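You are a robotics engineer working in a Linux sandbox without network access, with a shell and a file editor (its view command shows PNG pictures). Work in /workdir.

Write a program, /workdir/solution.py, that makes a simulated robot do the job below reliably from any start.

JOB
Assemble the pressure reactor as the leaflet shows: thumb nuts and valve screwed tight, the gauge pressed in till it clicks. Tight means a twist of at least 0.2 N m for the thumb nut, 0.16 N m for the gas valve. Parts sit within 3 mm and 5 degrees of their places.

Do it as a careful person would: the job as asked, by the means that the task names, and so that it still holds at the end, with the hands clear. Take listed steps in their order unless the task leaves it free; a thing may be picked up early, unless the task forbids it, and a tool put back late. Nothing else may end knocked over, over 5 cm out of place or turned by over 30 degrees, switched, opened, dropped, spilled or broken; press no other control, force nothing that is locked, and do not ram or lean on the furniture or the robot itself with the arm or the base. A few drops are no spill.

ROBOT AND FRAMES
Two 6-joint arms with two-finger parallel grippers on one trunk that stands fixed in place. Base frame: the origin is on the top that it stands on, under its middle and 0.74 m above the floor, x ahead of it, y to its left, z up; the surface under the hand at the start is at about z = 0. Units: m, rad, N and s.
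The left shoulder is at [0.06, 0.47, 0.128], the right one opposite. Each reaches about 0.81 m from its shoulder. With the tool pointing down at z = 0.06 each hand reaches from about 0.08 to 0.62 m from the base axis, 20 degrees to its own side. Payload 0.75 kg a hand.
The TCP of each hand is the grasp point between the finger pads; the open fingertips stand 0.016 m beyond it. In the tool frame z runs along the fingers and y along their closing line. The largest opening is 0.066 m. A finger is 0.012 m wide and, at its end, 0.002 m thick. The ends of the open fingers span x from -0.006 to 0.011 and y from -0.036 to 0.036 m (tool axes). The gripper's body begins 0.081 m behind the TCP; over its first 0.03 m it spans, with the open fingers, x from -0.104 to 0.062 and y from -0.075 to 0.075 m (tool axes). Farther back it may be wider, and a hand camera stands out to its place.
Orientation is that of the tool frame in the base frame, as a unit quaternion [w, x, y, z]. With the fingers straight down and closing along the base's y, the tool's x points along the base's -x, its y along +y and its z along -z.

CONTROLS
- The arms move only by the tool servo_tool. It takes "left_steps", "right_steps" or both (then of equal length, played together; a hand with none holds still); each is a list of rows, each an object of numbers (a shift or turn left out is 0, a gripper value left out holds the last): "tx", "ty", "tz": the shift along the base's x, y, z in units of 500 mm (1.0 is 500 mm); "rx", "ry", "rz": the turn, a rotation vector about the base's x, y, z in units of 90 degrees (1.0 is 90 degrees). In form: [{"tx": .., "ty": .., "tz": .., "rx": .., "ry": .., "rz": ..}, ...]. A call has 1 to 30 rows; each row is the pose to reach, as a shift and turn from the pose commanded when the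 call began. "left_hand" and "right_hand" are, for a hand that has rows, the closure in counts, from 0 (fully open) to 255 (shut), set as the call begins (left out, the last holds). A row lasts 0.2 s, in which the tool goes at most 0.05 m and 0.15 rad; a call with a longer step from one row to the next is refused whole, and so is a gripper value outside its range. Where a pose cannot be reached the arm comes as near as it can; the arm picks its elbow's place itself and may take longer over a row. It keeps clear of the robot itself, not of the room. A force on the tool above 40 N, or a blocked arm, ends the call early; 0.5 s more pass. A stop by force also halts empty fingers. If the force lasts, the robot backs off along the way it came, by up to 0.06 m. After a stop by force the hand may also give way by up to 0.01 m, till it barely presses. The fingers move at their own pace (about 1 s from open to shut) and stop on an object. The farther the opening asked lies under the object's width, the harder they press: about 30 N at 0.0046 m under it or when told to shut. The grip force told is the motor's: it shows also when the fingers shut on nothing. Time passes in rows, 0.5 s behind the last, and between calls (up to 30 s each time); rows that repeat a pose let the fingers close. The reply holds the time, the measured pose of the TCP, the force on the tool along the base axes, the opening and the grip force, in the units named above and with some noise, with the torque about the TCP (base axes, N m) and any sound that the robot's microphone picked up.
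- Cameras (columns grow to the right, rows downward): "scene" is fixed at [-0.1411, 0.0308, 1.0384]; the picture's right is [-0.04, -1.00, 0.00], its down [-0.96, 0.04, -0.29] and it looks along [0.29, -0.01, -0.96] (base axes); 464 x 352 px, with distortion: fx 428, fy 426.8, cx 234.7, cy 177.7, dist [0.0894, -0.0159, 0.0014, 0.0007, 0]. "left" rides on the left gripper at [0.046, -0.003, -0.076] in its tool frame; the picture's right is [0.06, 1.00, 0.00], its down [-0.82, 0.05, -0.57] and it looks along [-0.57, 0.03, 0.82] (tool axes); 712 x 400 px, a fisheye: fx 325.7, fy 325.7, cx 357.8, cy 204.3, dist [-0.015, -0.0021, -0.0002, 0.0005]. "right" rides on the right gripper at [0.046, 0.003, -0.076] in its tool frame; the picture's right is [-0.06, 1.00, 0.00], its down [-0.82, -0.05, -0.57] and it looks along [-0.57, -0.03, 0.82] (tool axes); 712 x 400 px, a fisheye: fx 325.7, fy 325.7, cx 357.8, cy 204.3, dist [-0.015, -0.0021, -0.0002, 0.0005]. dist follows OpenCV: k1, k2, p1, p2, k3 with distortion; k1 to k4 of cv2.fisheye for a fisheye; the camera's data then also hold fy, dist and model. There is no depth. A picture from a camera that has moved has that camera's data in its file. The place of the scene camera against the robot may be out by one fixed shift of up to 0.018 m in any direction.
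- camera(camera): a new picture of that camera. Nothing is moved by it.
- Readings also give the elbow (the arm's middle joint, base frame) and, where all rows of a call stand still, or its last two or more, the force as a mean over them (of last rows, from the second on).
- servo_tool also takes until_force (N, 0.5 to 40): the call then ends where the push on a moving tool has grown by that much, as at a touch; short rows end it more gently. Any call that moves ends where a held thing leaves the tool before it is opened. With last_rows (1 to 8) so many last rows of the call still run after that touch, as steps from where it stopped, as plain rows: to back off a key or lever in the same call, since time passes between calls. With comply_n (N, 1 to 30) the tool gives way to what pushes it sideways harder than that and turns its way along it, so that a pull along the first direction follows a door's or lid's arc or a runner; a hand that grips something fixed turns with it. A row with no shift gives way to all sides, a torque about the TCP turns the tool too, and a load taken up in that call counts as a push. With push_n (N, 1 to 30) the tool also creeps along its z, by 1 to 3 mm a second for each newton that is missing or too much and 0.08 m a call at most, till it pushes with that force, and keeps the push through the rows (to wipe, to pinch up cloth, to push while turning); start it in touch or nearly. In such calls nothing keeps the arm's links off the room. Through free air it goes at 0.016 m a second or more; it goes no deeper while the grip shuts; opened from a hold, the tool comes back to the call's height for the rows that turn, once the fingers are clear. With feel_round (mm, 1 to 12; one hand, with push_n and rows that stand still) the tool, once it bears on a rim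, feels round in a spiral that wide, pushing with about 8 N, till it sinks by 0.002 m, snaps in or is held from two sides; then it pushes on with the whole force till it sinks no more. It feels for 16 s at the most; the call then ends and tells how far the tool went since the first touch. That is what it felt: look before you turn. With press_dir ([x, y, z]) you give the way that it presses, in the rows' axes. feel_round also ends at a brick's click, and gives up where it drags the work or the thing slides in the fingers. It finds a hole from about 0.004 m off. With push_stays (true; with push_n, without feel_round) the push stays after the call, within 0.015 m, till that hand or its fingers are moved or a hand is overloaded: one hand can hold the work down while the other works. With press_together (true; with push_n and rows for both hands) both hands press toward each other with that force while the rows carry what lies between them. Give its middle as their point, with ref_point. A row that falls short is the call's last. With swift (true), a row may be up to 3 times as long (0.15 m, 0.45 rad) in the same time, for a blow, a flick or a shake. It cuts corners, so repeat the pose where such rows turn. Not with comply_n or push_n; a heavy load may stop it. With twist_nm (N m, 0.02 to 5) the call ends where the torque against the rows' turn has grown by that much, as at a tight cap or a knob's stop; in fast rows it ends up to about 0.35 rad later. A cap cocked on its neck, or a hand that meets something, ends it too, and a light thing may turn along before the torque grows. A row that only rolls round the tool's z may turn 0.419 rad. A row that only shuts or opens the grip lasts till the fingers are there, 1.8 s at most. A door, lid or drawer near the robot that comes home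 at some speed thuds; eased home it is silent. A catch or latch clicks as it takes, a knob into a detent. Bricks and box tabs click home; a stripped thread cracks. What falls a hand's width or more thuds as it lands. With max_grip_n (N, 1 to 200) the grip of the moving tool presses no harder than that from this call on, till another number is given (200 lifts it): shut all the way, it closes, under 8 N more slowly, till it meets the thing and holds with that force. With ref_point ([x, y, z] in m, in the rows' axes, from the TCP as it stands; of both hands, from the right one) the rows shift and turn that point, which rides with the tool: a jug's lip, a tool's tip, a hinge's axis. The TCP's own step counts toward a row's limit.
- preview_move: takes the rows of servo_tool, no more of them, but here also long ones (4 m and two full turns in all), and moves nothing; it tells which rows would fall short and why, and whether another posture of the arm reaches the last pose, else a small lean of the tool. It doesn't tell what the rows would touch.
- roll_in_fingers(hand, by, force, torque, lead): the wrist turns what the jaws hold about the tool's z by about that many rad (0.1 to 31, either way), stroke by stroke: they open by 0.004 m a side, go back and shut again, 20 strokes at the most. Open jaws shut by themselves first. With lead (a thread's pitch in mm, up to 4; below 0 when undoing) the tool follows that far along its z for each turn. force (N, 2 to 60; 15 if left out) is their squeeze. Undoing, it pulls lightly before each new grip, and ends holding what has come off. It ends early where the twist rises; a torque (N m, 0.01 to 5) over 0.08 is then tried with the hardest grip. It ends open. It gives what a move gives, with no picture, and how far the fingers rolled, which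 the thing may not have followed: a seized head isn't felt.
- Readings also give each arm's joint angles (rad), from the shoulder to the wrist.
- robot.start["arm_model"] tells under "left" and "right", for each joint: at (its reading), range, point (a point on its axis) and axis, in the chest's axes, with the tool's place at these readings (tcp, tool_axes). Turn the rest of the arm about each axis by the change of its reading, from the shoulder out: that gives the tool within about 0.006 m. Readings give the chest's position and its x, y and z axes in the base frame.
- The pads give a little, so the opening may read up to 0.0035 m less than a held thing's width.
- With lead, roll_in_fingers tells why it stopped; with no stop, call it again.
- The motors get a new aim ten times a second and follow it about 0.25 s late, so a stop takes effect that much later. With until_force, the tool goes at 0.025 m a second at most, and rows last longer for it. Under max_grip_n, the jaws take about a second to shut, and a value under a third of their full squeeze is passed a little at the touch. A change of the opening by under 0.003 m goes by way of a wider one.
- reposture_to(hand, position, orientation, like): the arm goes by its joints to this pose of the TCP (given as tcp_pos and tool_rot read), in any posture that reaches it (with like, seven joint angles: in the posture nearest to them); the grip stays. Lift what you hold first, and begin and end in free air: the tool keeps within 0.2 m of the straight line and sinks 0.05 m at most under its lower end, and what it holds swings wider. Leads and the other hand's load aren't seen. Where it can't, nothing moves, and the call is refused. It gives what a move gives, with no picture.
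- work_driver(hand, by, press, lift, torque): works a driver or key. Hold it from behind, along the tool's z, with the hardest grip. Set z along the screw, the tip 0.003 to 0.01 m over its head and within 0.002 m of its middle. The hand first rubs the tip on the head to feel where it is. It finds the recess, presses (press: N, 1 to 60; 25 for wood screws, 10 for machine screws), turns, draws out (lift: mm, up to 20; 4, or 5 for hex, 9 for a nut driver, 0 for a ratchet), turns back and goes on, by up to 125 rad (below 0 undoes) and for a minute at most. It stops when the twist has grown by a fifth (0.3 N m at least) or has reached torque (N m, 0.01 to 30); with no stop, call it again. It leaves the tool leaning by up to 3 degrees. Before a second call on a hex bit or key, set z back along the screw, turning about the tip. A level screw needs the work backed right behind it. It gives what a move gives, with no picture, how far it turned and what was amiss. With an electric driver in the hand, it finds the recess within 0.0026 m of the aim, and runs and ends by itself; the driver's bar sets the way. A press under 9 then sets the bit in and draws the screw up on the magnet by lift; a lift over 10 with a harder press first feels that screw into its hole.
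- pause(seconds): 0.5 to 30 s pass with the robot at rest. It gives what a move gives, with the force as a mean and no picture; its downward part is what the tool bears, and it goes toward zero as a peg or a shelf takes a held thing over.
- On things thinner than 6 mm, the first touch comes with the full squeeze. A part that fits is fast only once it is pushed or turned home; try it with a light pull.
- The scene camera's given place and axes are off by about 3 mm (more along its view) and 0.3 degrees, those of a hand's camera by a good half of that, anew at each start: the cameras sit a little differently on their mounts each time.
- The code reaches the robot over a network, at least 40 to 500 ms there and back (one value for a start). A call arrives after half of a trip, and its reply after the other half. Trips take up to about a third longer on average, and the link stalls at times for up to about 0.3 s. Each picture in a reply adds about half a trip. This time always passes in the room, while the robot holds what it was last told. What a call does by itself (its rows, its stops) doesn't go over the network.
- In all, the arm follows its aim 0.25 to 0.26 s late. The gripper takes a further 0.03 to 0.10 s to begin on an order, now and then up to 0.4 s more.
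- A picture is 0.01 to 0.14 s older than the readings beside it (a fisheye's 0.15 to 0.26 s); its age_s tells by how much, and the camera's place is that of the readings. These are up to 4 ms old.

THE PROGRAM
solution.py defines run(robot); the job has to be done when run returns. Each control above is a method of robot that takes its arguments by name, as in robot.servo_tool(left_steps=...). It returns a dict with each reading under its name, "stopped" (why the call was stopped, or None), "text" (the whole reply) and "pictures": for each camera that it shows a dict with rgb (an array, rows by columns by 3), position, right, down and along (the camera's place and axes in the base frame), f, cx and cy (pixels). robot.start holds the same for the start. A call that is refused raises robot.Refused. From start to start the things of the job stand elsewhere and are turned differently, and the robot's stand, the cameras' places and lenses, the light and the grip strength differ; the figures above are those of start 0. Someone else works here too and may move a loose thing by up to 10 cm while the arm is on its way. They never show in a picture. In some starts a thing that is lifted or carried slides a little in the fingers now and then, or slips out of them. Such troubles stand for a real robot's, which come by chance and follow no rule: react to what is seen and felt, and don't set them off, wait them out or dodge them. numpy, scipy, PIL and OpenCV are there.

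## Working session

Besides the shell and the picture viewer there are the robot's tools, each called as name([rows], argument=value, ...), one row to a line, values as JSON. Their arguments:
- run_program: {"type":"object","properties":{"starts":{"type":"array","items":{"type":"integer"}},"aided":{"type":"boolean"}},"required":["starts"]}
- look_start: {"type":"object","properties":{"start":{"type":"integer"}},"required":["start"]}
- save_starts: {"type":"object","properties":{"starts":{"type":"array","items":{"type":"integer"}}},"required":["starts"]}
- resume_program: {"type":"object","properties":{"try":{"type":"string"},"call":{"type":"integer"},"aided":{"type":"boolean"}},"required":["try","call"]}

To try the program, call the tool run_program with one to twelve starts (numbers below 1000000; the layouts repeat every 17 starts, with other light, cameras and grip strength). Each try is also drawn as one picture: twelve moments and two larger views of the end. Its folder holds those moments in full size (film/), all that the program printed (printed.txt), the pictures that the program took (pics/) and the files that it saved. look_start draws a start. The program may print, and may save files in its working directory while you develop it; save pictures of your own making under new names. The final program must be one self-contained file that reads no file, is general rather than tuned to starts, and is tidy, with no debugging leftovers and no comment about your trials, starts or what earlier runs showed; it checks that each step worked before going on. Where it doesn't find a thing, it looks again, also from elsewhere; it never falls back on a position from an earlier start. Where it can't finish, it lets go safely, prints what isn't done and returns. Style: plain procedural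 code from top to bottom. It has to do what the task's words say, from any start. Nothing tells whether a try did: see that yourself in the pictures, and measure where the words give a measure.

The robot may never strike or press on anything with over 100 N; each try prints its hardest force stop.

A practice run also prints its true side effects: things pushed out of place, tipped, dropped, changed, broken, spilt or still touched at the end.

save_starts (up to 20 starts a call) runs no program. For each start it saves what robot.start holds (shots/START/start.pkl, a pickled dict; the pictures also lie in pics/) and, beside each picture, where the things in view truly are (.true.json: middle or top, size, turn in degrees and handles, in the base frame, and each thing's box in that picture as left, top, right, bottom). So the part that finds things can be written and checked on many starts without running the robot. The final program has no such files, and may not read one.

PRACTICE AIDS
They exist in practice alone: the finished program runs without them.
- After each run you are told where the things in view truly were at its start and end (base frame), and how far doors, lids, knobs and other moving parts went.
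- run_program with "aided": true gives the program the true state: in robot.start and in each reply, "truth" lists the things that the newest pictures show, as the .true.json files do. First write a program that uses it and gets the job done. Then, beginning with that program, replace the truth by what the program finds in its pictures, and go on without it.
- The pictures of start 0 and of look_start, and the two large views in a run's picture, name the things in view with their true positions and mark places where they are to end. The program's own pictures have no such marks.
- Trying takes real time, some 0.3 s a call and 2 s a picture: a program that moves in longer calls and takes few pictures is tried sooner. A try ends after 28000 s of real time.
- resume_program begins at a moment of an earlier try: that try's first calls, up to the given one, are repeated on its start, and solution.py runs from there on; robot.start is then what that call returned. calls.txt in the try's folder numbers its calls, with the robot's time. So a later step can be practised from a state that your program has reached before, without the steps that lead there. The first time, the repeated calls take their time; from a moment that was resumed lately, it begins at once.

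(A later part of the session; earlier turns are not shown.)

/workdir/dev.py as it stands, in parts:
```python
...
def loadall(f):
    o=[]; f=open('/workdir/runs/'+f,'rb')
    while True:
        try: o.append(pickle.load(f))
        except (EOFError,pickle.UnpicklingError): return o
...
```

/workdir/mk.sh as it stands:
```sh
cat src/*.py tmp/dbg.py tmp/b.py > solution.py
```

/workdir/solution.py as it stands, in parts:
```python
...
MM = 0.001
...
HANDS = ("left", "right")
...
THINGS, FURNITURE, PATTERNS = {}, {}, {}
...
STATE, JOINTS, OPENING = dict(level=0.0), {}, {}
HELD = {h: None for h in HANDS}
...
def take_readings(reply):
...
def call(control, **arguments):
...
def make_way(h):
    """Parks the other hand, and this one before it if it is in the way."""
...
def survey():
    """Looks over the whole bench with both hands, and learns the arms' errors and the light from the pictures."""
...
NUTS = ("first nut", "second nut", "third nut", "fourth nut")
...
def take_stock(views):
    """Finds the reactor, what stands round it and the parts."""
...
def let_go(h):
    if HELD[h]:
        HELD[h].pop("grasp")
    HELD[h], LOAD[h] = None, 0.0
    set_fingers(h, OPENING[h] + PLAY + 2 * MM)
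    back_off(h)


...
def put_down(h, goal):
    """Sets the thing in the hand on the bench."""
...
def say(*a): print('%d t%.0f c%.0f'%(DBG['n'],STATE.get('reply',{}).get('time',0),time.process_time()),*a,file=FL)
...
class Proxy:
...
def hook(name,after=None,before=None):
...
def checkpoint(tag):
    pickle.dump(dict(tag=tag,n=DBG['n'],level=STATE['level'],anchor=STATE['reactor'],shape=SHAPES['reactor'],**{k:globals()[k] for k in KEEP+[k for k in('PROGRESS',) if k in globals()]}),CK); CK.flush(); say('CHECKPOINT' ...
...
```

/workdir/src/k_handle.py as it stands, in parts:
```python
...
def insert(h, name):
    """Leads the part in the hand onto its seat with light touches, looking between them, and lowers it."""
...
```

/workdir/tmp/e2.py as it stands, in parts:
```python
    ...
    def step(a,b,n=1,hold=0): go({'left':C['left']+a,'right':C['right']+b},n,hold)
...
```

```bash
cd /workdir && cat > tmp/t12.py <<'E'
import sys; sys.path.insert(0,'/workdir')
from dev import *
for m in loadall('/workdir/runs/035_start121/mov.pkl'):
    if m['n']>=578: print(m['n'],m['h'],len(m['aims']),m['ok'],m['t'],m['q0'].round(2),m['q'].round(2),m['force'])
E
python3 tmp/t12.py; sed -n 1,60p dev.py
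```

```text
# dev loader: all src files in one namespace + log conversion
import glob,pickle,time,sys,json,mont
exec(compile(''.join(open(f).read() for f in sorted(glob.glob('/workdir/src/*.py'))),'/workdir/tmp/all.py','exec'))
open('/workdir/tmp/all.py','w').write(''.join(open(f).read() for f in sorted(glob.glob('/workdir/src/*.py'))))
np.set_printoptions(linewidth=200,suppress=True,precision=2)
def readq_(r,h):
    q=np.delete(np.array(r[h+'_joint angles']),2); w,x,y,z=r[h+'_tool_rot']
    T=pose(Rotation.from_quat([x,y,z,w]).as_matrix(),r[h+'_tcp_pos'])
    W=np.r_[[1/.0006]*3,[1/.0001]*3]; F=forward(h,q); J=jacobian(h,q,F[:3,3])
    return q+np.linalg.lstsq(np.vstack([J*W[:,None],np.eye(6)/.0003]),np.r_[difference(T,F)*W,np.zeros(6)],rcond=None)[0]
def given(p):
    u,_,v=np.linalg.svd(np.c_[p['right'],p['down'],p['along']]); return pose(u@v,p['position'])
def oldviews(run):
    V=[]; r=pickle.load(open('/workdir/shots/%d/start.pkl'%int(run.split('start')[1]),'rb'))
    for h in HANDS: MOUNT[h]=inverse(forward(h,readq_(r,h)))@given(r['pictures'][h])
    for e in pickle.load(open('/workdir/runs/%s/log.pkl'%run,'rb')):
        h=e['h']; p=e['pic']; q={s:readq_(e['r'],s) for s in HANDS}
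        LENS[h]=dict({k:p[k] for k in('f','fy','cx','cy','dist')},size=p['rgb'].shape[1::-1])
        MOUNT.setdefault(h,inverse(forward(h,q[h]))@given(p))
        F=forward(h,q[h]); W=np.r_[[1/.0002]*3,[1/.00006]*3]; q[h]=q[h]+np.linalg.lstsq(np.vstack([jacobian(h,q[h],F[:3,3])*W[:,None],np.eye(6)/.003]),np.r_[difference(given(p)@inverse(MOUNT[h]),F)*W,np.zeros(6)],rcond=None)[0]
        V.append(dict(hand=h,rgb=p['rgb'],q=q,opening={s:e['r'][s+'_opening'] for s in HANDS},pose=camera_pose(h,q[h]),truth=e.get('truth'),tag=e.get('tag'),given=given(p)))
    return V
def reset():
    MOUNT.clear()
    for h in HANDS: ERRORS[h]=np.zeros(15)
def crop(v,c,rad,S=None,size=400,others=None,cam=None):
    cam=v['pose'] if cam is None else cam; h=v['hand']; c=np.array(c); u=project(h,cam,c); r=rad/norm(c-cam[:3,3])*325; z=size/(2*r)
    M=np.array([[-z,0,size/2+z*u[0]],[0,-z,size/2+z*u[1]]]); im=cv2.warpAffine(np.ascontiguousarray(v['rgb'][:,:,::-1]),M,(size,size),flags=cv2.INTER_CUBIC)
    if S is not None and len(S):
        P,_=outline(S,cam[:3,3],.008); d=P-cam[:3,3]; A=S if others is None else joined(S,others); ok=cast(A,cam[:3,3],unit(d))[0]>norm(d)-.0005
        for x,y in project(h,cam,P[ok])*-z+M[:,2]:
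            if 0<=x<size-1 and 0<=y<size-1: im[int(y):int(y)+2,int(x):int(x)+2]=(255,0,255)
    return im
def show(ims,cols): mont.mont(ims,'/workdir/tmp/m.png',cols,1)
NAME={'white liner':'liner','liner lid':'lid','red gasket':'gasket','reactor head':'head','thumb nut':'nut','gas valve':'valve','pressure gauge':'gauge','parts board':'board'}
REACT={0:(.235,-.06),6:(.235,-.06),14:(.235,-.06),1:(.285,-.01),5:(.285,-.01),8:(.285,-.01),9:(.285,-.01),2:(.285,.09),4:(.285,.09),3:(.335,-.06),13:(.335,-.06),7:(.285,-.06),10:(.285,-.06),11:(.235,.04),12:(.235,-.01),16:(.235,-.01),15:(.335,-.01)}
CENTRE=dict(liner=[0,0,.0455],lid=[0,0,.0075],gasket=[0,0,.003],head=[0,0,.021],nut=[0,0,.0155],valve=[.008,0,.03],gauge=[0,0,.0375],board=[0,0,.012],reactor=[0,0,0])
def centre(t): return apply(t['pose'],np.array([CENTRE[t['kind']]]))[0]
def truthlist(V):
    seen={}
    for v in V:
        for t in v['truth'] or []:
            if t['name'] in NAME: seen[(t['name'],tuple(np.round(t['centre'],2)))]=t
    o=[]
    for t in seen.values():
        if all(t['name']!=u['name'] or norm(np.array(t['centre'])-u['centre'])>.01 for u in o): o.append(t)
    return o
def truththings(V,s):
    o=[body('reactor',shift(*REACT[s%17],0))]; o[0]['true']=np.r_[REACT[s%17],0]
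    for t in truthlist(V):
        k=NAME[t['name']]
        if t['tilt']>5: continue
        R=turn(2,(t['yaw']+dict(board=90,gauge=-90).get(k,0))*DEG); c=np.array(t['centre'])
        if k=='board': c[2]=.012
        o.append(body(k,shift(c)@R@shift(-np.array(CENTRE[k])))); o[-1]['true']=c
    return o
def scan(s):
    f=sorted(glob.glob('/workdir/runs/*_start%d/scan.pkl'%s))[-1]; V,L,M=pickle.load(open(f,'rb')); LENS.update(L); MOUNT.update(M)
    for h in HANDS: ERRORS[h]=np.zeros(15); GAIN[h]=np.ones(3); HELD[h]=None; LOAD[h]=0
    THINGS.clear(); FURNITURE.clear(); JOINTS.update(V[-1]['q']); OPENING.update(V[-1]['opening'])Traceback (most recent call last):
  File "/workdir/tmp/t12.py", line 3, in <module>
    for m in loadall('/workdir/runs/035_start121/mov.pkl'):
             ~~~~~~~^^^^^^^^^^^^^^^^^^^^^^^^^^^^^^^^^^^^^^
  File "/workdir/dev.py", line 74, in loadall
    o=[]; f=open('/workdir/runs/'+f,'rb')
            ~~~~^^^^^^^^^^^^^^^^^^^^^^^^^
FileNotFoundError: [Errno 2] No such file or directory: '/workdir/runs//workdir/runs/035_start121/mov.pkl'
```

```bash
cd /workdir && sed -i "s#'/workdir/runs/035#'035#" tmp/t12.py && python3 tmp/t12.py; sed -n 60,110p dev.py; cat src/e_find.py | head -0
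```

```text
578 right 6 True 1072.0 [ 0.85  0.02  2.23 -0.24  0.54  0.68] [ 0.85 -0.07  2.15 -0.17  0.71  0.6 ] [0.2, 0.1, -4.6]
579 right 19 True 1076.7 [ 0.85 -0.07  2.15 -0.17  0.71  0.6 ] [ 1.16  0.66  0.63  0.09  1.42 -0.12] [-1.0, -1.0, -1.2]
580 right 2 True 1077.9 [ 1.16  0.66  0.63  0.09  1.42 -0.12] [ 1.16  0.64  0.74  0.09  1.35 -0.11] [3.6, 8.9, 0.4]
581 right 1 True 1079.0 [ 1.16  0.64  0.74  0.09  1.35 -0.11] [ 1.17  0.63  0.73  0.08  1.36 -0.11] [1.6, 3.0, -2.8]
582 left 30 True 1086.3 [ 0.97 -0.53  1.93 -0.03  1.79  0.47] [ 0.44  0.01  2.06  1.13  1.21 -1.9 ] [-0.9, 0.2, 1.6]
584 left 30 True 1095.5 [ 0.44  0.01  2.06  1.13  1.21 -1.9 ] [ 1.17 -0.23  2.27 -0.29  1.69 -0.85] [0.8, -0.4, -1.1]
585 left 30 True 1102.3 [ 1.17 -0.23  2.27 -0.29  1.69 -0.85] [ 1.67 -0.47  1.98 -0.94  1.28  1.73] [-0.5, 3.1, -1.2]
586 left 5 True 1104.0 [ 1.67 -0.47  1.98 -0.94  1.28  1.73] [ 1.68 -0.11  1.98 -0.94  1.28  1.74] [0.4, 0.8, 1.3]
    THINGS.clear(); FURNITURE.clear(); JOINTS.update(V[-1]['q']); OPENING.update(V[-1]['opening'])
    for v in V: align(v)
    return V
import os
SCANS=list(range(102,120))+[122]
def cal(s):
    V=scan(s); f='/workdir/tmp/c_%d.pkl'%s
    if os.path.exists(f):
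        E,G=pickle.load(open(f,'rb')); ERRORS.update(E); GAIN.update(G)
        for v in V: align(v)
    else:
        calibrate(V); balance(V); pickle.dump((ERRORS,GAIN),open(f,'wb'))
    return V
def loadall(f):
    o=[]; f=open('/workdir/runs/'+f,'rb')
    while True:
        try: o.append(pickle.load(f))
        except (EOFError,pickle.UnpicklingError): return o
def runviews(run):
    V=loadall(run+'/views.pkl'); return {v['n']:v for v in V}
def decoded(v):
    return dict(v,rgb=cv2.imdecode(v['rgb'],1)) if v['rgb'].ndim<3 else dict(v)
def setup_fit(f,V):
    for a,b in zip((LENS,MOUNT,ERRORS,GAIN,LOAD),f['cal']): a.update(b)
    SEATED.clear(); SEATED.update(f['seated']); SHAPES['reactor']=joined(BARE_REACTOR,*[placed(SHAPES[kind_of(n)],T) for n,T in SEATED.items()])
    return [dict(decoded(V[n]),pose=T,doubt=d) for n,T,d in f['v0']]
```

```bash
cd /workdir && cat > src/m_main.py <<'E'


# ---------------------------------------------------------------- the job

def get_ready():
    take_stock(survey())


def clear_hands():
    for h in HANDS:
        make_way(h)


def empty_hands(always):
    """Opens a hand that has lost its part, and lays down a part that has slid in the fingers (or always)."""
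    FURNITURE.pop("unseen", None)
    call("pause", seconds=1)
    for h, thing in HELD.items():
        if thing and OPENING[h] < 3 * MM:
            thing["lost"] = True
            let_go(h)
        elif thing and (always or abs(OPENING[h] - thing["width"]) > 3 * MM):
            put_down(h, thing["origin"])


def attempt(step, *arguments):
    """Does a step, and after a setback does it again from the state that things are in. Tells whether it worked."""
    for tries in range(8):
        try:
            if tries:
                empty_hands(tries % 2 == 0)
            step(*arguments)
            return True
        except Setback as setback:
            print(f"Setback: {setback}.")
    return False


def run(robot):
    STATE["robot"] = robot
    take_readings(robot.start)
    steps = [("finding the parts", get_ready)]
    steps += [(f"putting on the {name}", put_on, name) for name in ("liner", "lid", "gasket", "head", *NUTS)]
    steps += [(f"screwing the {name} to {torque} N m", screw, name, torque) for torque in (0.08, 0.17, 0.26) for name in NUTS]
    steps += [("putting on the valve", put_on, "valve"), ("screwing the valve down", screw, "valve", 0.08),
              ("tightening the valve", screw, "valve", 0.21), ("pressing in the gauge", put_on, "gauge")]
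    while steps and attempt(*steps[0][1:]):
        steps.pop(0)
    if steps:
        attempt(empty_hands, True)
    attempt(clear_hands)
    print("Not done: " + "; ".join(step[0] for step in steps) + "." if steps else "The reactor is assembled.")
E
cat > tmp/b.py <<'E'
_run=run
def print(*a,_p=print,**k):
    if k: return _p(*a,**k)
    say('PRINT',*a); DBG['depth']=0
hook('attempt',lambda r,s,*a:(say('STEP',s.__name__,a,r),'reactor' in STATE and checkpoint((s.__name__,*a))))
def run(robot):
    try: _run(Proxy(robot))
    except Exception: say(traceback.format_exc())
E
sh mk.sh && python3 -c "import ast;ast.parse(open('solution.py').read())"
```

```text
(no output)
```

run_program(starts=[126,127,128,129,130,131], aided=true)

```text
start 126: the program ran to its end; ended at 242 s after 113 calls; force stops 0; side effects: none; picture: runs/036_start126/film.png
truly, at the start (base frame, m): white liner middle [0.326, 0.353, 0.046], turned 154.0 degrees; liner lid middle [0.315, 0.257, 0.008], turned -111.0 degrees; red gasket middle [0.18, 0.099, 0.029], turned -78.0 degrees; reactor head middle [0.288, 0.122, 0.041], turned -78.0 degrees; thumb nut middle [0.4, -0.292, 0.016], turned 157.0 degrees; thumb nut middle [0.118, -0.194, 0.016], turned 57.0 degrees; thumb nut middle [0.402, -0.112, 0.016], turned 118.0 degrees; thumb nut middle [0.162, -0.04, 0.016], turned 73.0 degrees; gas valve middle [0.336, -0.392, 0.03], turned -155.0 degrees; pressure gauge middle [0.106, -0.255, 0.038], turned -53.0 degrees; red sample tube middle [0.361, -0.565, 0.101], turned -90.0 degrees; blue sample tube middle [0.413, -0.565, 0.101], turned -90.0 degrees; parts board middle [0.265, -0.26, 0.012], turned -90.0 degrees; leaflet middle [0.534, -0.14, 0.133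], turned -90.0 degrees; green sample tube middle [0.309, -0.565, 0.101], turned -90.0 degrees; yellow sample tube middle [0.257, -0.565, 0.101], turned -90.0 degrees
truly, at the end (base frame, m): white liner middle [0.285, -0.06, 0.078], turned 108.0 degrees; liner lid middle [0.315, 0.257, 0.008], turned -111.0 degrees; red gasket middle [0.18, 0.099, 0.029], turned -78.0 degrees; reactor head middle [0.288, 0.122, 0.041], turned -78.0 degrees; thumb nut middle [0.4, -0.292, 0.016], turned 157.0 degrees; thumb nut middle [0.118, -0.194, 0.016], turned 57.0 degrees; thumb nut middle [0.402, -0.112, 0.016], turned 118.0 degrees; thumb nut middle [0.162, -0.04, 0.016], turned 73.0 degrees; gas valve middle [0.336, -0.392, 0.03], turned -155.0 degrees; pressure gauge middle [0.106, -0.255, 0.038], turned -53.0 degrees; parts board middle [0.265, -0.26, 0.012], turned -90.0 degrees; yellow sample tube middle [0.257, -0.565, 0.101], turned -90.0 degrees; parts board middle [0.244, 0.113, 0.016], turned -78.0 degrees; green sample tube middle [0.309, -0.565, 0.101], turned -90.0 degrees; red sample tube middle [0.361, -0.565, 0.101], turned -90.0 degrees; blue sample tube middle [0.413, -0.565, 0.101], turned -90.0 degrees

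start 127: the program ran to its end; ended at 1479 s after 858 calls; force stops 0; side effects: none; picture: runs/036_start127/film.png
truly, at the start (base frame, m): white liner middle [0.343, 0.298, 0.046], turned 75.0 degrees; liner lid middle [0.106, 0.323, 0.008], turned -150.0 degrees; red gasket middle [0.222, 0.168, 0.029], turned -96.0 degrees; reactor head middle [0.332, 0.155, 0.041], turned -96.0 degrees; thumb nut middle [0.155, 0.022, 0.016], turned -81.0 degrees; thumb nut middle [0.257, -0.118, 0.012], turned 73.0 degrees; thumb nut middle [0.099, -0.266, 0.016], turned 13.0 degrees; thumb nut middle [0.151, -0.118, 0.016], turned 77.0 degrees; gas valve middle [0.207, -0.179, 0.042], turned -49.0 degrees; pressure gauge middle [0.214, -0.301, 0.038], turned 171.0 degrees; parts board middle [0.287, 0.161, 0.016], turned -96.0 degrees; parts board middle [0.253, -0.236, 0.012], turned -104.0 degrees; leaflet middle [0.52, -0.027, 0.133], turned -91.0 degrees; green sample tube middle [0.309, -0.515, 0.101], turned -90.0 degrees; red sample tube middle [0.361, -0.515, 0.101], turned -90.0 degrees; yellow sample tube middle [0.257, -0.515, 0.101], turned -90.0 degrees
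truly, at the end (base frame, m): reactor head middle [0.285, -0.01, 0.139], turned 89.0 degrees; thumb nut middle [0.256, -0.039, 0.142], turned -119.0 degrees; thumb nut middle [0.256, 0.019, 0.142], turned 15.0 degrees; thumb nut middle [0.314, 0.019, 0.142], turned 14.0 degrees; thumb nut middle [0.314, -0.039, 0.142], turned 22.0 degrees; gas valve middle [0.292, -0.012, 0.18], turned -16.0 degrees; pressure gauge middle [0.214, -0.301, 0.038], turned 171.0 degrees; yellow sample tube middle [0.257, -0.515, 0.101], turned -90.0 degrees; parts board middle [0.253, -0.236, 0.012], turned -104.0 degrees; green sample tube middle [0.309, -0.515, 0.101], turned -90.0 degrees; red sample tube middle [0.361, -0.515, 0.101], turned -90.0 degrees; parts board middle [0.287, 0.161, 0.016], turned -96.0 degrees; blue sample tube middle [0.413, -0.515, 0.101], turned -90.0 degrees; tube holder middle [0.335, -0.515, 0.026], turned -90.0 degrees

start 128: the program ran to its end; ended at 1604 s after 906 calls; force stops 0; side effects: none; picture: runs/036_start128/film.png
truly, at the start (base frame, m): white liner middle [0.479, 0.374, 0.046], turned -167.0 degrees; liner lid middle [0.067, 0.311, 0.008], turned 95.0 degrees; red gasket middle [0.156, 0.133, 0.029], turned -79.0 degrees; reactor head middle [0.264, 0.154, 0.041], turned -79.0 degrees; thumb nut middle [0.043, -0.164, 0.016], turned -116.0 degrees; thumb nut middle [0.409, -0.16, 0.016], turned -78.0 degrees; thumb nut middle [0.309, -0.228, 0.013], turned -84.0 degrees; thumb nut middle [0.108, -0.169, 0.028], turned 75.0 degrees; gas valve middle [0.021, -0.249, 0.013], turned 103.0 degrees; pressure gauge middle [0.228, -0.315, 0.038], turned 10.0 degrees; parts board middle [0.22, 0.146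, 0.016], turned -79.0 degrees; parts board middle [0.175, -0.194, 0.012], turned -84.0 degrees; leaflet middle [0.534, -0.09, 0.133], turned -90.0 degrees; green sample tube middle [0.309, -0.515, 0.101], turned -90.0 degrees; yellow sample tube middle [0.257, -0.515, 0.101], turned -90.0 degrees; red sample tube middle [0.361, -0.515, 0.101], turned -90.0 degrees
truly, at the end (base frame, m): reactor head middle [0.285, -0.01, 0.139], turned 89.0 degrees; thumb nut middle [0.314, -0.039, 0.142], turned -153.0 degrees; thumb nut middle [0.314, 0.019, 0.142], turned -83.0 degrees; thumb nut middle [0.256, 0.019, 0.142], turned -156.0 degrees; thumb nut middle [0.256, -0.039, 0.142], turned 56.0 degrees; gas valve middle [0.292, -0.012, 0.18], turned -16.0 degrees; pressure gauge middle [0.228, -0.315, 0.038], turned 10.0 degrees; yellow sample tube middle [0.257, -0.515, 0.101], turned -90.0 degrees; parts board middle [0.175, -0.194, 0.012], turned -84.0 degrees; green sample tube middle [0.309, -0.515, 0.101], turned -90.0 degrees; parts board middle [0.22, 0.146, 0.016], turned -79.0 degrees; red sample tube middle [0.361, -0.515, 0.101], turned -90.0 degrees; blue sample tube middle [0.413, -0.515, 0.101], turned -90.0 degrees; tube holder middle [0.335, -0.515, 0.026], turned -90.0 degrees

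start 129: the program ran to its end; ended at 552 s after 284 calls; force stops 0; side effects: none; picture: runs/036_start129/film.png
truly, at the start (base frame, m): white liner middle [0.371, 0.047, 0.046], turned -99.0 degrees; liner lid middle [0.131, 0.321, 0.008], turned 113.0 degrees; red gasket middle [0.1, 0.155, 0.029], turned -100.0 degrees; reactor head middle [0.208, 0.136, 0.041], turned -100.0 degrees; thumb nut middle [0.308, -0.136, 0.016], turned 45.0 degrees; thumb nut middle [0.231, -0.304, 0.028], turned 64.0 degrees; thumb nut middle [0.258, 0.014, 0.016], turned -91.0 degrees; thumb nut middle [0.394, -0.086, 0.016], turned -49.0 degrees; gas valve middle [0.237, -0.179, 0.03], turned -83.0 degrees; pressure gauge middle [0.33, -0.361, 0.038], turned 98.0 degrees; leaflet middle [0.534, -0.14, 0.133], turned -90.0 degrees; parts board middle [0.164, 0.144, 0.016], turned -100.0 degrees; parts board middle [0.131, -0.237, 0.012], turned -99.0 degrees; green sample tube middle [0.309, -0.565, 0.101], turned -90.0 degrees; red sample tube middle [0.361, -0.565, 0.101], turned -90.0 degrees; yellow sample tube middle [0.257, -0.565, 0.101], turned -90.0 degrees
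truly, at the end (base frame, m): white liner middle [0.285, -0.06, 0.078], turned -79.0 degrees; liner lid middle [0.285, -0.06, 0.125], turned -164.0 degrees; red gasket middle [0.285, -0.059, 0.115], turned 71.0 degrees; reactor head middle [0.215, 0.145, 0.041], turned -101.0 degrees; thumb nut middle [0.308, -0.136, 0.016], turned 45.0 degrees; thumb nut middle [0.231, -0.304, 0.028], turned 64.0 degrees; thumb nut middle [0.258, 0.014, 0.016], turned -91.0 degrees; thumb nut middle [0.394, -0.086, 0.016], turned -49.0 degrees; gas valve middle [0.237, -0.179, 0.03], turned -83.0 degrees; pressure gauge middle [0.33, -0.361, 0.038], turned 98.0 degrees; parts board middle [0.131, -0.237, 0.012], turned -99.0 degrees; parts board middle [0.164, 0.144, 0.016], turned -100.0 degrees; yellow sample tube middle [0.257, -0.565, 0.101], turned -90.0 degrees; green sample tube middle [0.309, -0.565, 0.101], turned -90.0 degrees; red sample tube middle [0.361, -0.565, 0.101], turned -90.0 degrees; blue sample tube middle [0.413, -0.565, 0.101], turned -90.0 degrees

start 130: the program ran to its end; ended at 1498 s after 923 calls; force stops 1, the hardest at 42 N; side effects: none; picture: runs/036_start130/film.png
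truly, at the start (base frame, m): white liner middle [0.331, 0.11, 0.046], turned -81.0 degrees; liner lid middle [0.079, 0.063, 0.008], turned 64.0 degrees; red gasket middle [0.205, 0.296, 0.029], turned -101.0 degrees; reactor head middle [0.312, 0.274, 0.041], turned -101.0 degrees; thumb nut middle [0.167, -0.273, 0.016], turned -163.0 degrees; thumb nut middle [0.063, -0.226, 0.013], turned 88.0 degrees; thumb nut middle [0.073, -0.113, 0.016], turned -119.0 degrees; thumb nut middle [0.309, -0.043, 0.012], turned 75.0 degrees; gas valve middle [0.237, -0.201, 0.042], turned -73.0 degrees; pressure gauge middle [0.077, -0.042, 0.038], turned 70.0 degrees; leaflet middle [0.473, -0.046, 0.133], turned -90.0 degrees; parts board middle [0.193, -0.171, 0.012], turned -92.0 degrees; red sample tube middle [0.311, -0.465, 0.101], turned -90.0 degrees; parts board middle [0.268, 0.283, 0.016], turned -101.0 degrees; blue sample tube middle [0.363, -0.465, 0.101], turned -90.0 degrees; green sample tube middle [0.259, -0.465, 0.101], turned -90.0 degrees
truly, at the end (base frame, m): reactor head middle [0.235, 0.04, 0.139], turned -91.0 degrees; thumb nut middle [0.264, 0.069, 0.142], turned -168.0 degrees; thumb nut middle [0.264, 0.011, 0.142], turned -42.0 degrees; thumb nut middle [0.206, 0.069, 0.142], turned 180.0 degrees; thumb nut middle [0.206, 0.011, 0.143], turned -157.0 degrees; gas valve middle [0.241, 0.046, 0.18], turned 45.0 degrees; pressure gauge middle [0.077, -0.042, 0.038], turned 70.0 degrees; yellow sample tube middle [0.207, -0.465, 0.101], turned -90.0 degrees; green sample tube middle [0.259, -0.465, 0.101], turned -90.0 degrees; red sample tube middle [0.311, -0.465, 0.101], turned -90.0 degrees; parts board middle [0.268, 0.283, 0.016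], turned -101.0 degrees; parts board middle [0.193, -0.171, 0.012], turned -92.0 degrees; blue sample tube middle [0.363, -0.465, 0.101], turned -90.0 degrees; tube holder middle [0.285, -0.465, 0.026], turned -90.0 degrees; leaflet middle [0.473, -0.046, 0.133], turned -90.0 degrees

start 131: the program ran to its end; ended at 704 s after 336 calls; force stops 0; side effects: none; picture: runs/036_start131/film.png
truly, at the start (base frame, m): white liner middle [0.204, 0.322, 0.046], turned 60.0 degrees; liner lid middle [0.295, 0.303, 0.008], turned -131.0 degrees; red gasket middle [0.111, 0.176, 0.029], turned -85.0 degrees; reactor head middle [0.221, 0.185, 0.041], turned -85.0 degrees; thumb nut middle [0.233, -0.317, 0.016], turned 178.0 degrees; thumb nut middle [0.351, -0.202, 0.016], turned -121.0 degrees; thumb nut middle [0.318, -0.054, 0.016], turned -25.0 degrees; thumb nut middle [0.309, -0.118, 0.016], turned -88.0 degrees; gas valve middle [0.046, -0.084, 0.03], turned 68.0 degrees; pressure gauge middle [0.296, 0.129, 0.022], turned 125.0 degrees; leaflet middle [0.484, -0.09, 0.133], turned -90.0 degrees; parts board middle [0.176, 0.182, 0.016], turned -85.0 degrees; parts board middle [0.2, -0.235, 0.012], turned -95.0 degrees; red sample tube middle [0.311, -0.515, 0.101], turned -90.0 degrees; blue sample tube middle [0.363, -0.515, 0.101], turned -90.0 degrees; green sample tube middle [0.259, -0.515, 0.101], turned -90.0 degrees
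truly, at the end (base frame, m): reactor head middle [0.235, -0.011, 0.139], turned -90.0 degrees; thumb nut middle [0.264, -0.039, 0.15], turned -155.0 degrees; thumb nut middle [0.206, -0.039, 0.15], turned -94.0 degrees; thumb nut middle [0.338, -0.004, 0.016], turned -25.0 degrees; thumb nut middle [0.264, 0.019, 0.15], turned -81.0 degrees; gas valve middle [0.046, -0.084, 0.03], turned 68.0 degrees; pressure gauge middle [0.296, 0.129, 0.022], turned 125.0 degrees; yellow sample tube middle [0.207, -0.515, 0.101], turned -91.0 degrees; parts board middle [0.2, -0.235, 0.012], turned -95.0 degrees; green sample tube middle [0.259, -0.515, 0.101], turned -90.0 degrees; parts board middle [0.176, 0.182, 0.016], turned -85.0 degrees; red sample tube middle [0.311, -0.515, 0.101], turned -90.0 degrees; blue sample tube middle [0.363, -0.515, 0.101], turned -90.0 degrees; tube holder middle [0.285, -0.515, 0.026], turned -90.0 degrees; leaflet middle [0.484, -0.09, 0.133], turned -90.0 degrees
```

```bash
cd /workdir; for s in 126 127 128 129 130 131; do echo == $s; grep -h "SETBACK\|STEP\|Trace\|Error\|TEXT" runs/036_start$s/log.txt | grep -v "STEP screw" | cut -c1-170 | awk '{k=$0; sub(/^[0-9]+ t[0-9]+ c[0-9]+ /,"",k); if(k==p){n++} else {if(n)print "   (x" n+1 ")"; n=0; print} p=k} END{if(n)print "   (x" n+1 ")"}'; done
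```

```text
== 126
46 t89 c150 STEP get_ready () True
102 t198 c160 SETBACK in put_on the liner doesn't sit right
103 t201 c162 SETBACK in plan the liner can't be grasped where it is
   (x7)
109 t227 c179 STEP g ('liner',) False
110 t231 c179 STEP empty_hands (True,) True
113 t242 c179 STEP clear_hands () True
== 127
46 t88 c154 STEP get_ready () True
86 t186 c163 STEP g ('liner',) True
97 t212 c165 TEXT servo_tool ["left hand out of reach, approached as far as the arm can: row 2 (row 2: the arm would meet the robot's body; short by 0.009 m and 0.0 rad)"
97 t213 c165 SETBACK in settle the left hand met something
126 t260 c173 STEP g ('lid',) True
165 t330 c182 STEP g ('gasket',) True
202 t394 c192 STEP g ('head',) True
243 t465 c204 STEP g ('first nut',) True
286 t535 c215 STEP g ('second nut',) True
329 t605 c226 STEP g ('third nut',) True
362 t663 c237 STEP g ('fourth nut',) True
426 t778 c239 STEP g ('first nut', 0.08) True
483 t879 c241 STEP g ('second nut', 0.08) True
545 t989 c243 STEP g ('third nut', 0.08) True
598 t1086 c245 STEP g ('fourth nut', 0.08) True
608 t1108 c246 STEP g ('first nut', 0.17) True
621 t1132 c247 STEP g ('second nut', 0.17) True
629 t1143 c248 STEP g ('third nut', 0.17) True
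641 t1165 c249 STEP g ('fourth nut', 0.17) True
651 t1177 c249 STEP g ('first nut', 0.26) True
663 t1199 c250 STEP g ('second nut', 0.26) True
673 t1211 c251 STEP g ('third nut', 0.26) True
684 t1233 c252 STEP g ('fourth nut', 0.26) True
718 t1294 c265 STEP g ('valve',) True
778 t1379 c267 STEP g ('valve', 0.08) True
788 t1396 c268 SETBACK in screw the fingers slid off the valve
   (x2)
806 t1416 c270 SETBACK in screw the fingers missed the valve
   (x6)
855 t1471 c274 STEP g ('valve', 0.21) False
856 t1473 c274 STEP empty_hands (True,) True
858 t1479 c274 STEP clear_hands () True
== 128
46 t90 c157 STEP get_ready () True
90 t197 c166 STEP g ('liner',) True
99 t221 c168 TEXT servo_tool ["left hand out of reach, approached as far as the arm can: row 3 (row 3: the arm would meet the robot's body; short by 0.003 m and 0.0 rad)"
99 t222 c168 SETBACK in settle the left hand met something
134 t278 c176 STEP g ('lid',) True
173 t345 c187 STEP g ('gasket',) True
209 t416 c198 STEP g ('head',) True
261 t496 c211 STEP g ('first nut',) True
302 t566 c222 STEP g ('second nut',) True
360 t659 c235 STEP g ('third nut',) True
396 t724 c244 STEP g ('fourth nut',) True
462 t847 c246 STEP g ('first nut', 0.08) True
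519 t951 c248 STEP g ('second nut', 0.08) True
568 t1051 c250 STEP g ('third nut', 0.08) True
620 t1150 c252 STEP g ('fourth nut', 0.08) True
634 t1175 c252 STEP g ('first nut', 0.17) True
647 t1200 c253 STEP g ('second nut', 0.17) True
658 t1214 c254 STEP g ('third nut', 0.17) True
669 t1236 c255 STEP g ('fourth nut', 0.17) True
680 t1251 c256 STEP g ('first nut', 0.26) True
693 t1274 c256 STEP g ('second nut', 0.26) True
701 t1284 c257 STEP g ('third nut', 0.26) True
716 t1312 c258 SETBACK in screw the fingers slid off the fourth nut
727 t1328 c259 TEXT servo_tool ['stopped in row 1 (left hand): the held thing left the tool; the commanded pose is now the measured one']
727 t1328 c259 SETBACK in send a part slipped out of the fingers
741 t1348 c260 STEP g ('fourth nut', 0.26) True
775 t1407 c270 STEP g ('valve',) True
829 t1500 c272 STEP g ('valve', 0.08) True
839 t1517 c273 SETBACK in screw the fingers slid off the valve
850 t1531 c274 SETBACK in screw the fingers missed the valve
   (x2)
870 t1555 c275 SETBACK in screw the fingers slid off the valve
878 t1565 c276 SETBACK in screw the fingers missed the valve
   (x4)
903 t1596 c278 STEP g ('valve', 0.21) False
904 t1598 c278 STEP empty_hands (True,) True
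906 t1604 c278 STEP clear_hands () True
== 129
46 t88 c147 STEP get_ready () True
81 t180 c156 STEP g ('liner',) True
111 t237 c164 STEP g ('lid',) True
149 t313 c177 STEP g ('gasket',) True
163 t345 c181 SETBACK in pick the fingers missed the head
186 t403 c189 TEXT servo_tool ['stopped in row 6 (right hand): the arm was blocked; the commanded pose is now the measured one']
188 t406 c189 TEXT servo_tool ['stopped in row 5 (right hand): the arm was blocked; the commanded pose is now the measured one']
188 t408 c189 SETBACK in travel the right arm was held up on its way
211 t440 c193 TEXT servo_tool ['stopped in row 5 (right hand): the arm was blocked; the commanded pose is now the measured one']
   (x2)
213 t444 c193 SETBACK in travel the right arm was held up on its way
216 t447 c193 TEXT servo_tool ['stopped in row 6 (right hand): the arm was blocked; the commanded pose is now the measured one']
218 t450 c194 TEXT servo_tool ['stopped in row 5 (right hand): the arm was blocked; the commanded pose is now the measured one']
218 t451 c194 SETBACK in travel the right arm was held up on its way
239 t483 c197 TEXT servo_tool ['stopped in row 6 (right hand): the arm was blocked; the commanded pose is now the measured one']
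241 t485 c198 TEXT servo_tool ['stopped in row 5 (right hand): the arm was blocked; the commanded pose is now the measured one']
241 t487 c198 SETBACK in travel the right arm was held up on its way
244 t490 c198 TEXT servo_tool ['stopped in row 5 (right hand): the arm was blocked; the commanded pose is now the measured one']
   (x2)
246 t494 c198 SETBACK in travel the right arm was held up on its way
268 t526 c203 TEXT servo_tool ['stopped in row 6 (right hand): the arm was blocked; the commanded pose is now the measured one']
270 t529 c203 TEXT servo_tool ['stopped in row 5 (right hand): the arm was blocked; the commanded pose is now the measured one']
270 t531 c203 SETBACK in travel the right arm was held up on its way
273 t533 c203 TEXT servo_tool ['stopped in row 5 (right hand): the arm was blocked; the commanded pose is now the measured one']
   (x2)
275 t538 c203 SETBACK in travel the right arm was held up on its way
275 t538 c203 STEP g ('head',) False
283 t548 c204 STEP empty_hands (True,) True
284 t552 c204 STEP clear_hands () True
== 130
46 t87 c148 STEP get_ready () True
87 t184 c158 STEP g ('liner',) True
121 t239 c166 STEP g ('lid',) True
156 t307 c186 STEP g ('gasket',) True
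188 t367 c196 STEP g ('head',) True
225 t435 c209 STEP g ('first nut',) True
333 t558 c234 STEP g ('second nut',) True
345 t582 c237 TEXT servo_tool ['stopped in row 1 (right hand): the force on the tool passed its limit at 42 N (the readings are from after the stop); the commanded pose i
345 t583 c237 SETBACK in nudge the right hand met something
387 t644 c248 STEP g ('third nut',) True
429 t723 c264 STEP g ('fourth nut',) True
492 t837 c266 STEP g ('first nut', 0.08) True
524 t897 c267 STEP g ('second nut', 0.08) True
576 t992 c269 STEP g ('third nut', 0.08) True
625 t1079 c270 STEP g ('fourth nut', 0.08) True
636 t1099 c271 STEP g ('first nut', 0.17) True
674 t1146 c273 STEP g ('second nut', 0.17) True
690 t1172 c274 STEP g ('third nut', 0.17) True
705 t1194 c275 STEP g ('fourth nut', 0.17) True
719 t1213 c275 STEP g ('first nut', 0.26) True
731 t1229 c276 STEP g ('second nut', 0.26) True
741 t1242 c277 STEP g ('third nut', 0.26) True
752 t1258 c278 STEP g ('fourth nut', 0.26) True
797 t1324 c290 STEP g ('valve',) True
851 t1408 c292 STEP g ('valve', 0.08) True
861 t1424 c293 SETBACK in screw the fingers slid off the valve
870 t1434 c293 SETBACK in screw the fingers missed the valve
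   (x7)
920 t1492 c298 STEP g ('valve', 0.21) False
921 t1494 c298 STEP empty_hands (True,) True
923 t1498 c298 STEP clear_hands () True
== 131
46 t93 c151 STEP get_ready () True
90 t202 c161 STEP g ('liner',) True
124 t269 c174 STEP g ('lid',) True
165 t340 c185 STEP g ('gasket',) True
197 t414 c200 STEP g ('head',) True
233 t478 c211 STEP g ('first nut',) True
277 t552 c222 STEP g ('second nut',) True
316 t633 c240 STEP g ('third nut',) True
320 t646 c243 SETBACK in pick the nut isn't where it was
328 t665 c249 SETBACK in plan the fourth nut can't be grasped where it is
   (x7)
334 t697 c268 STEP g ('fourth nut',) False
335 t702 c268 STEP empty_hands (True,) True
336 t704 c268 STEP clear_hands () True
```

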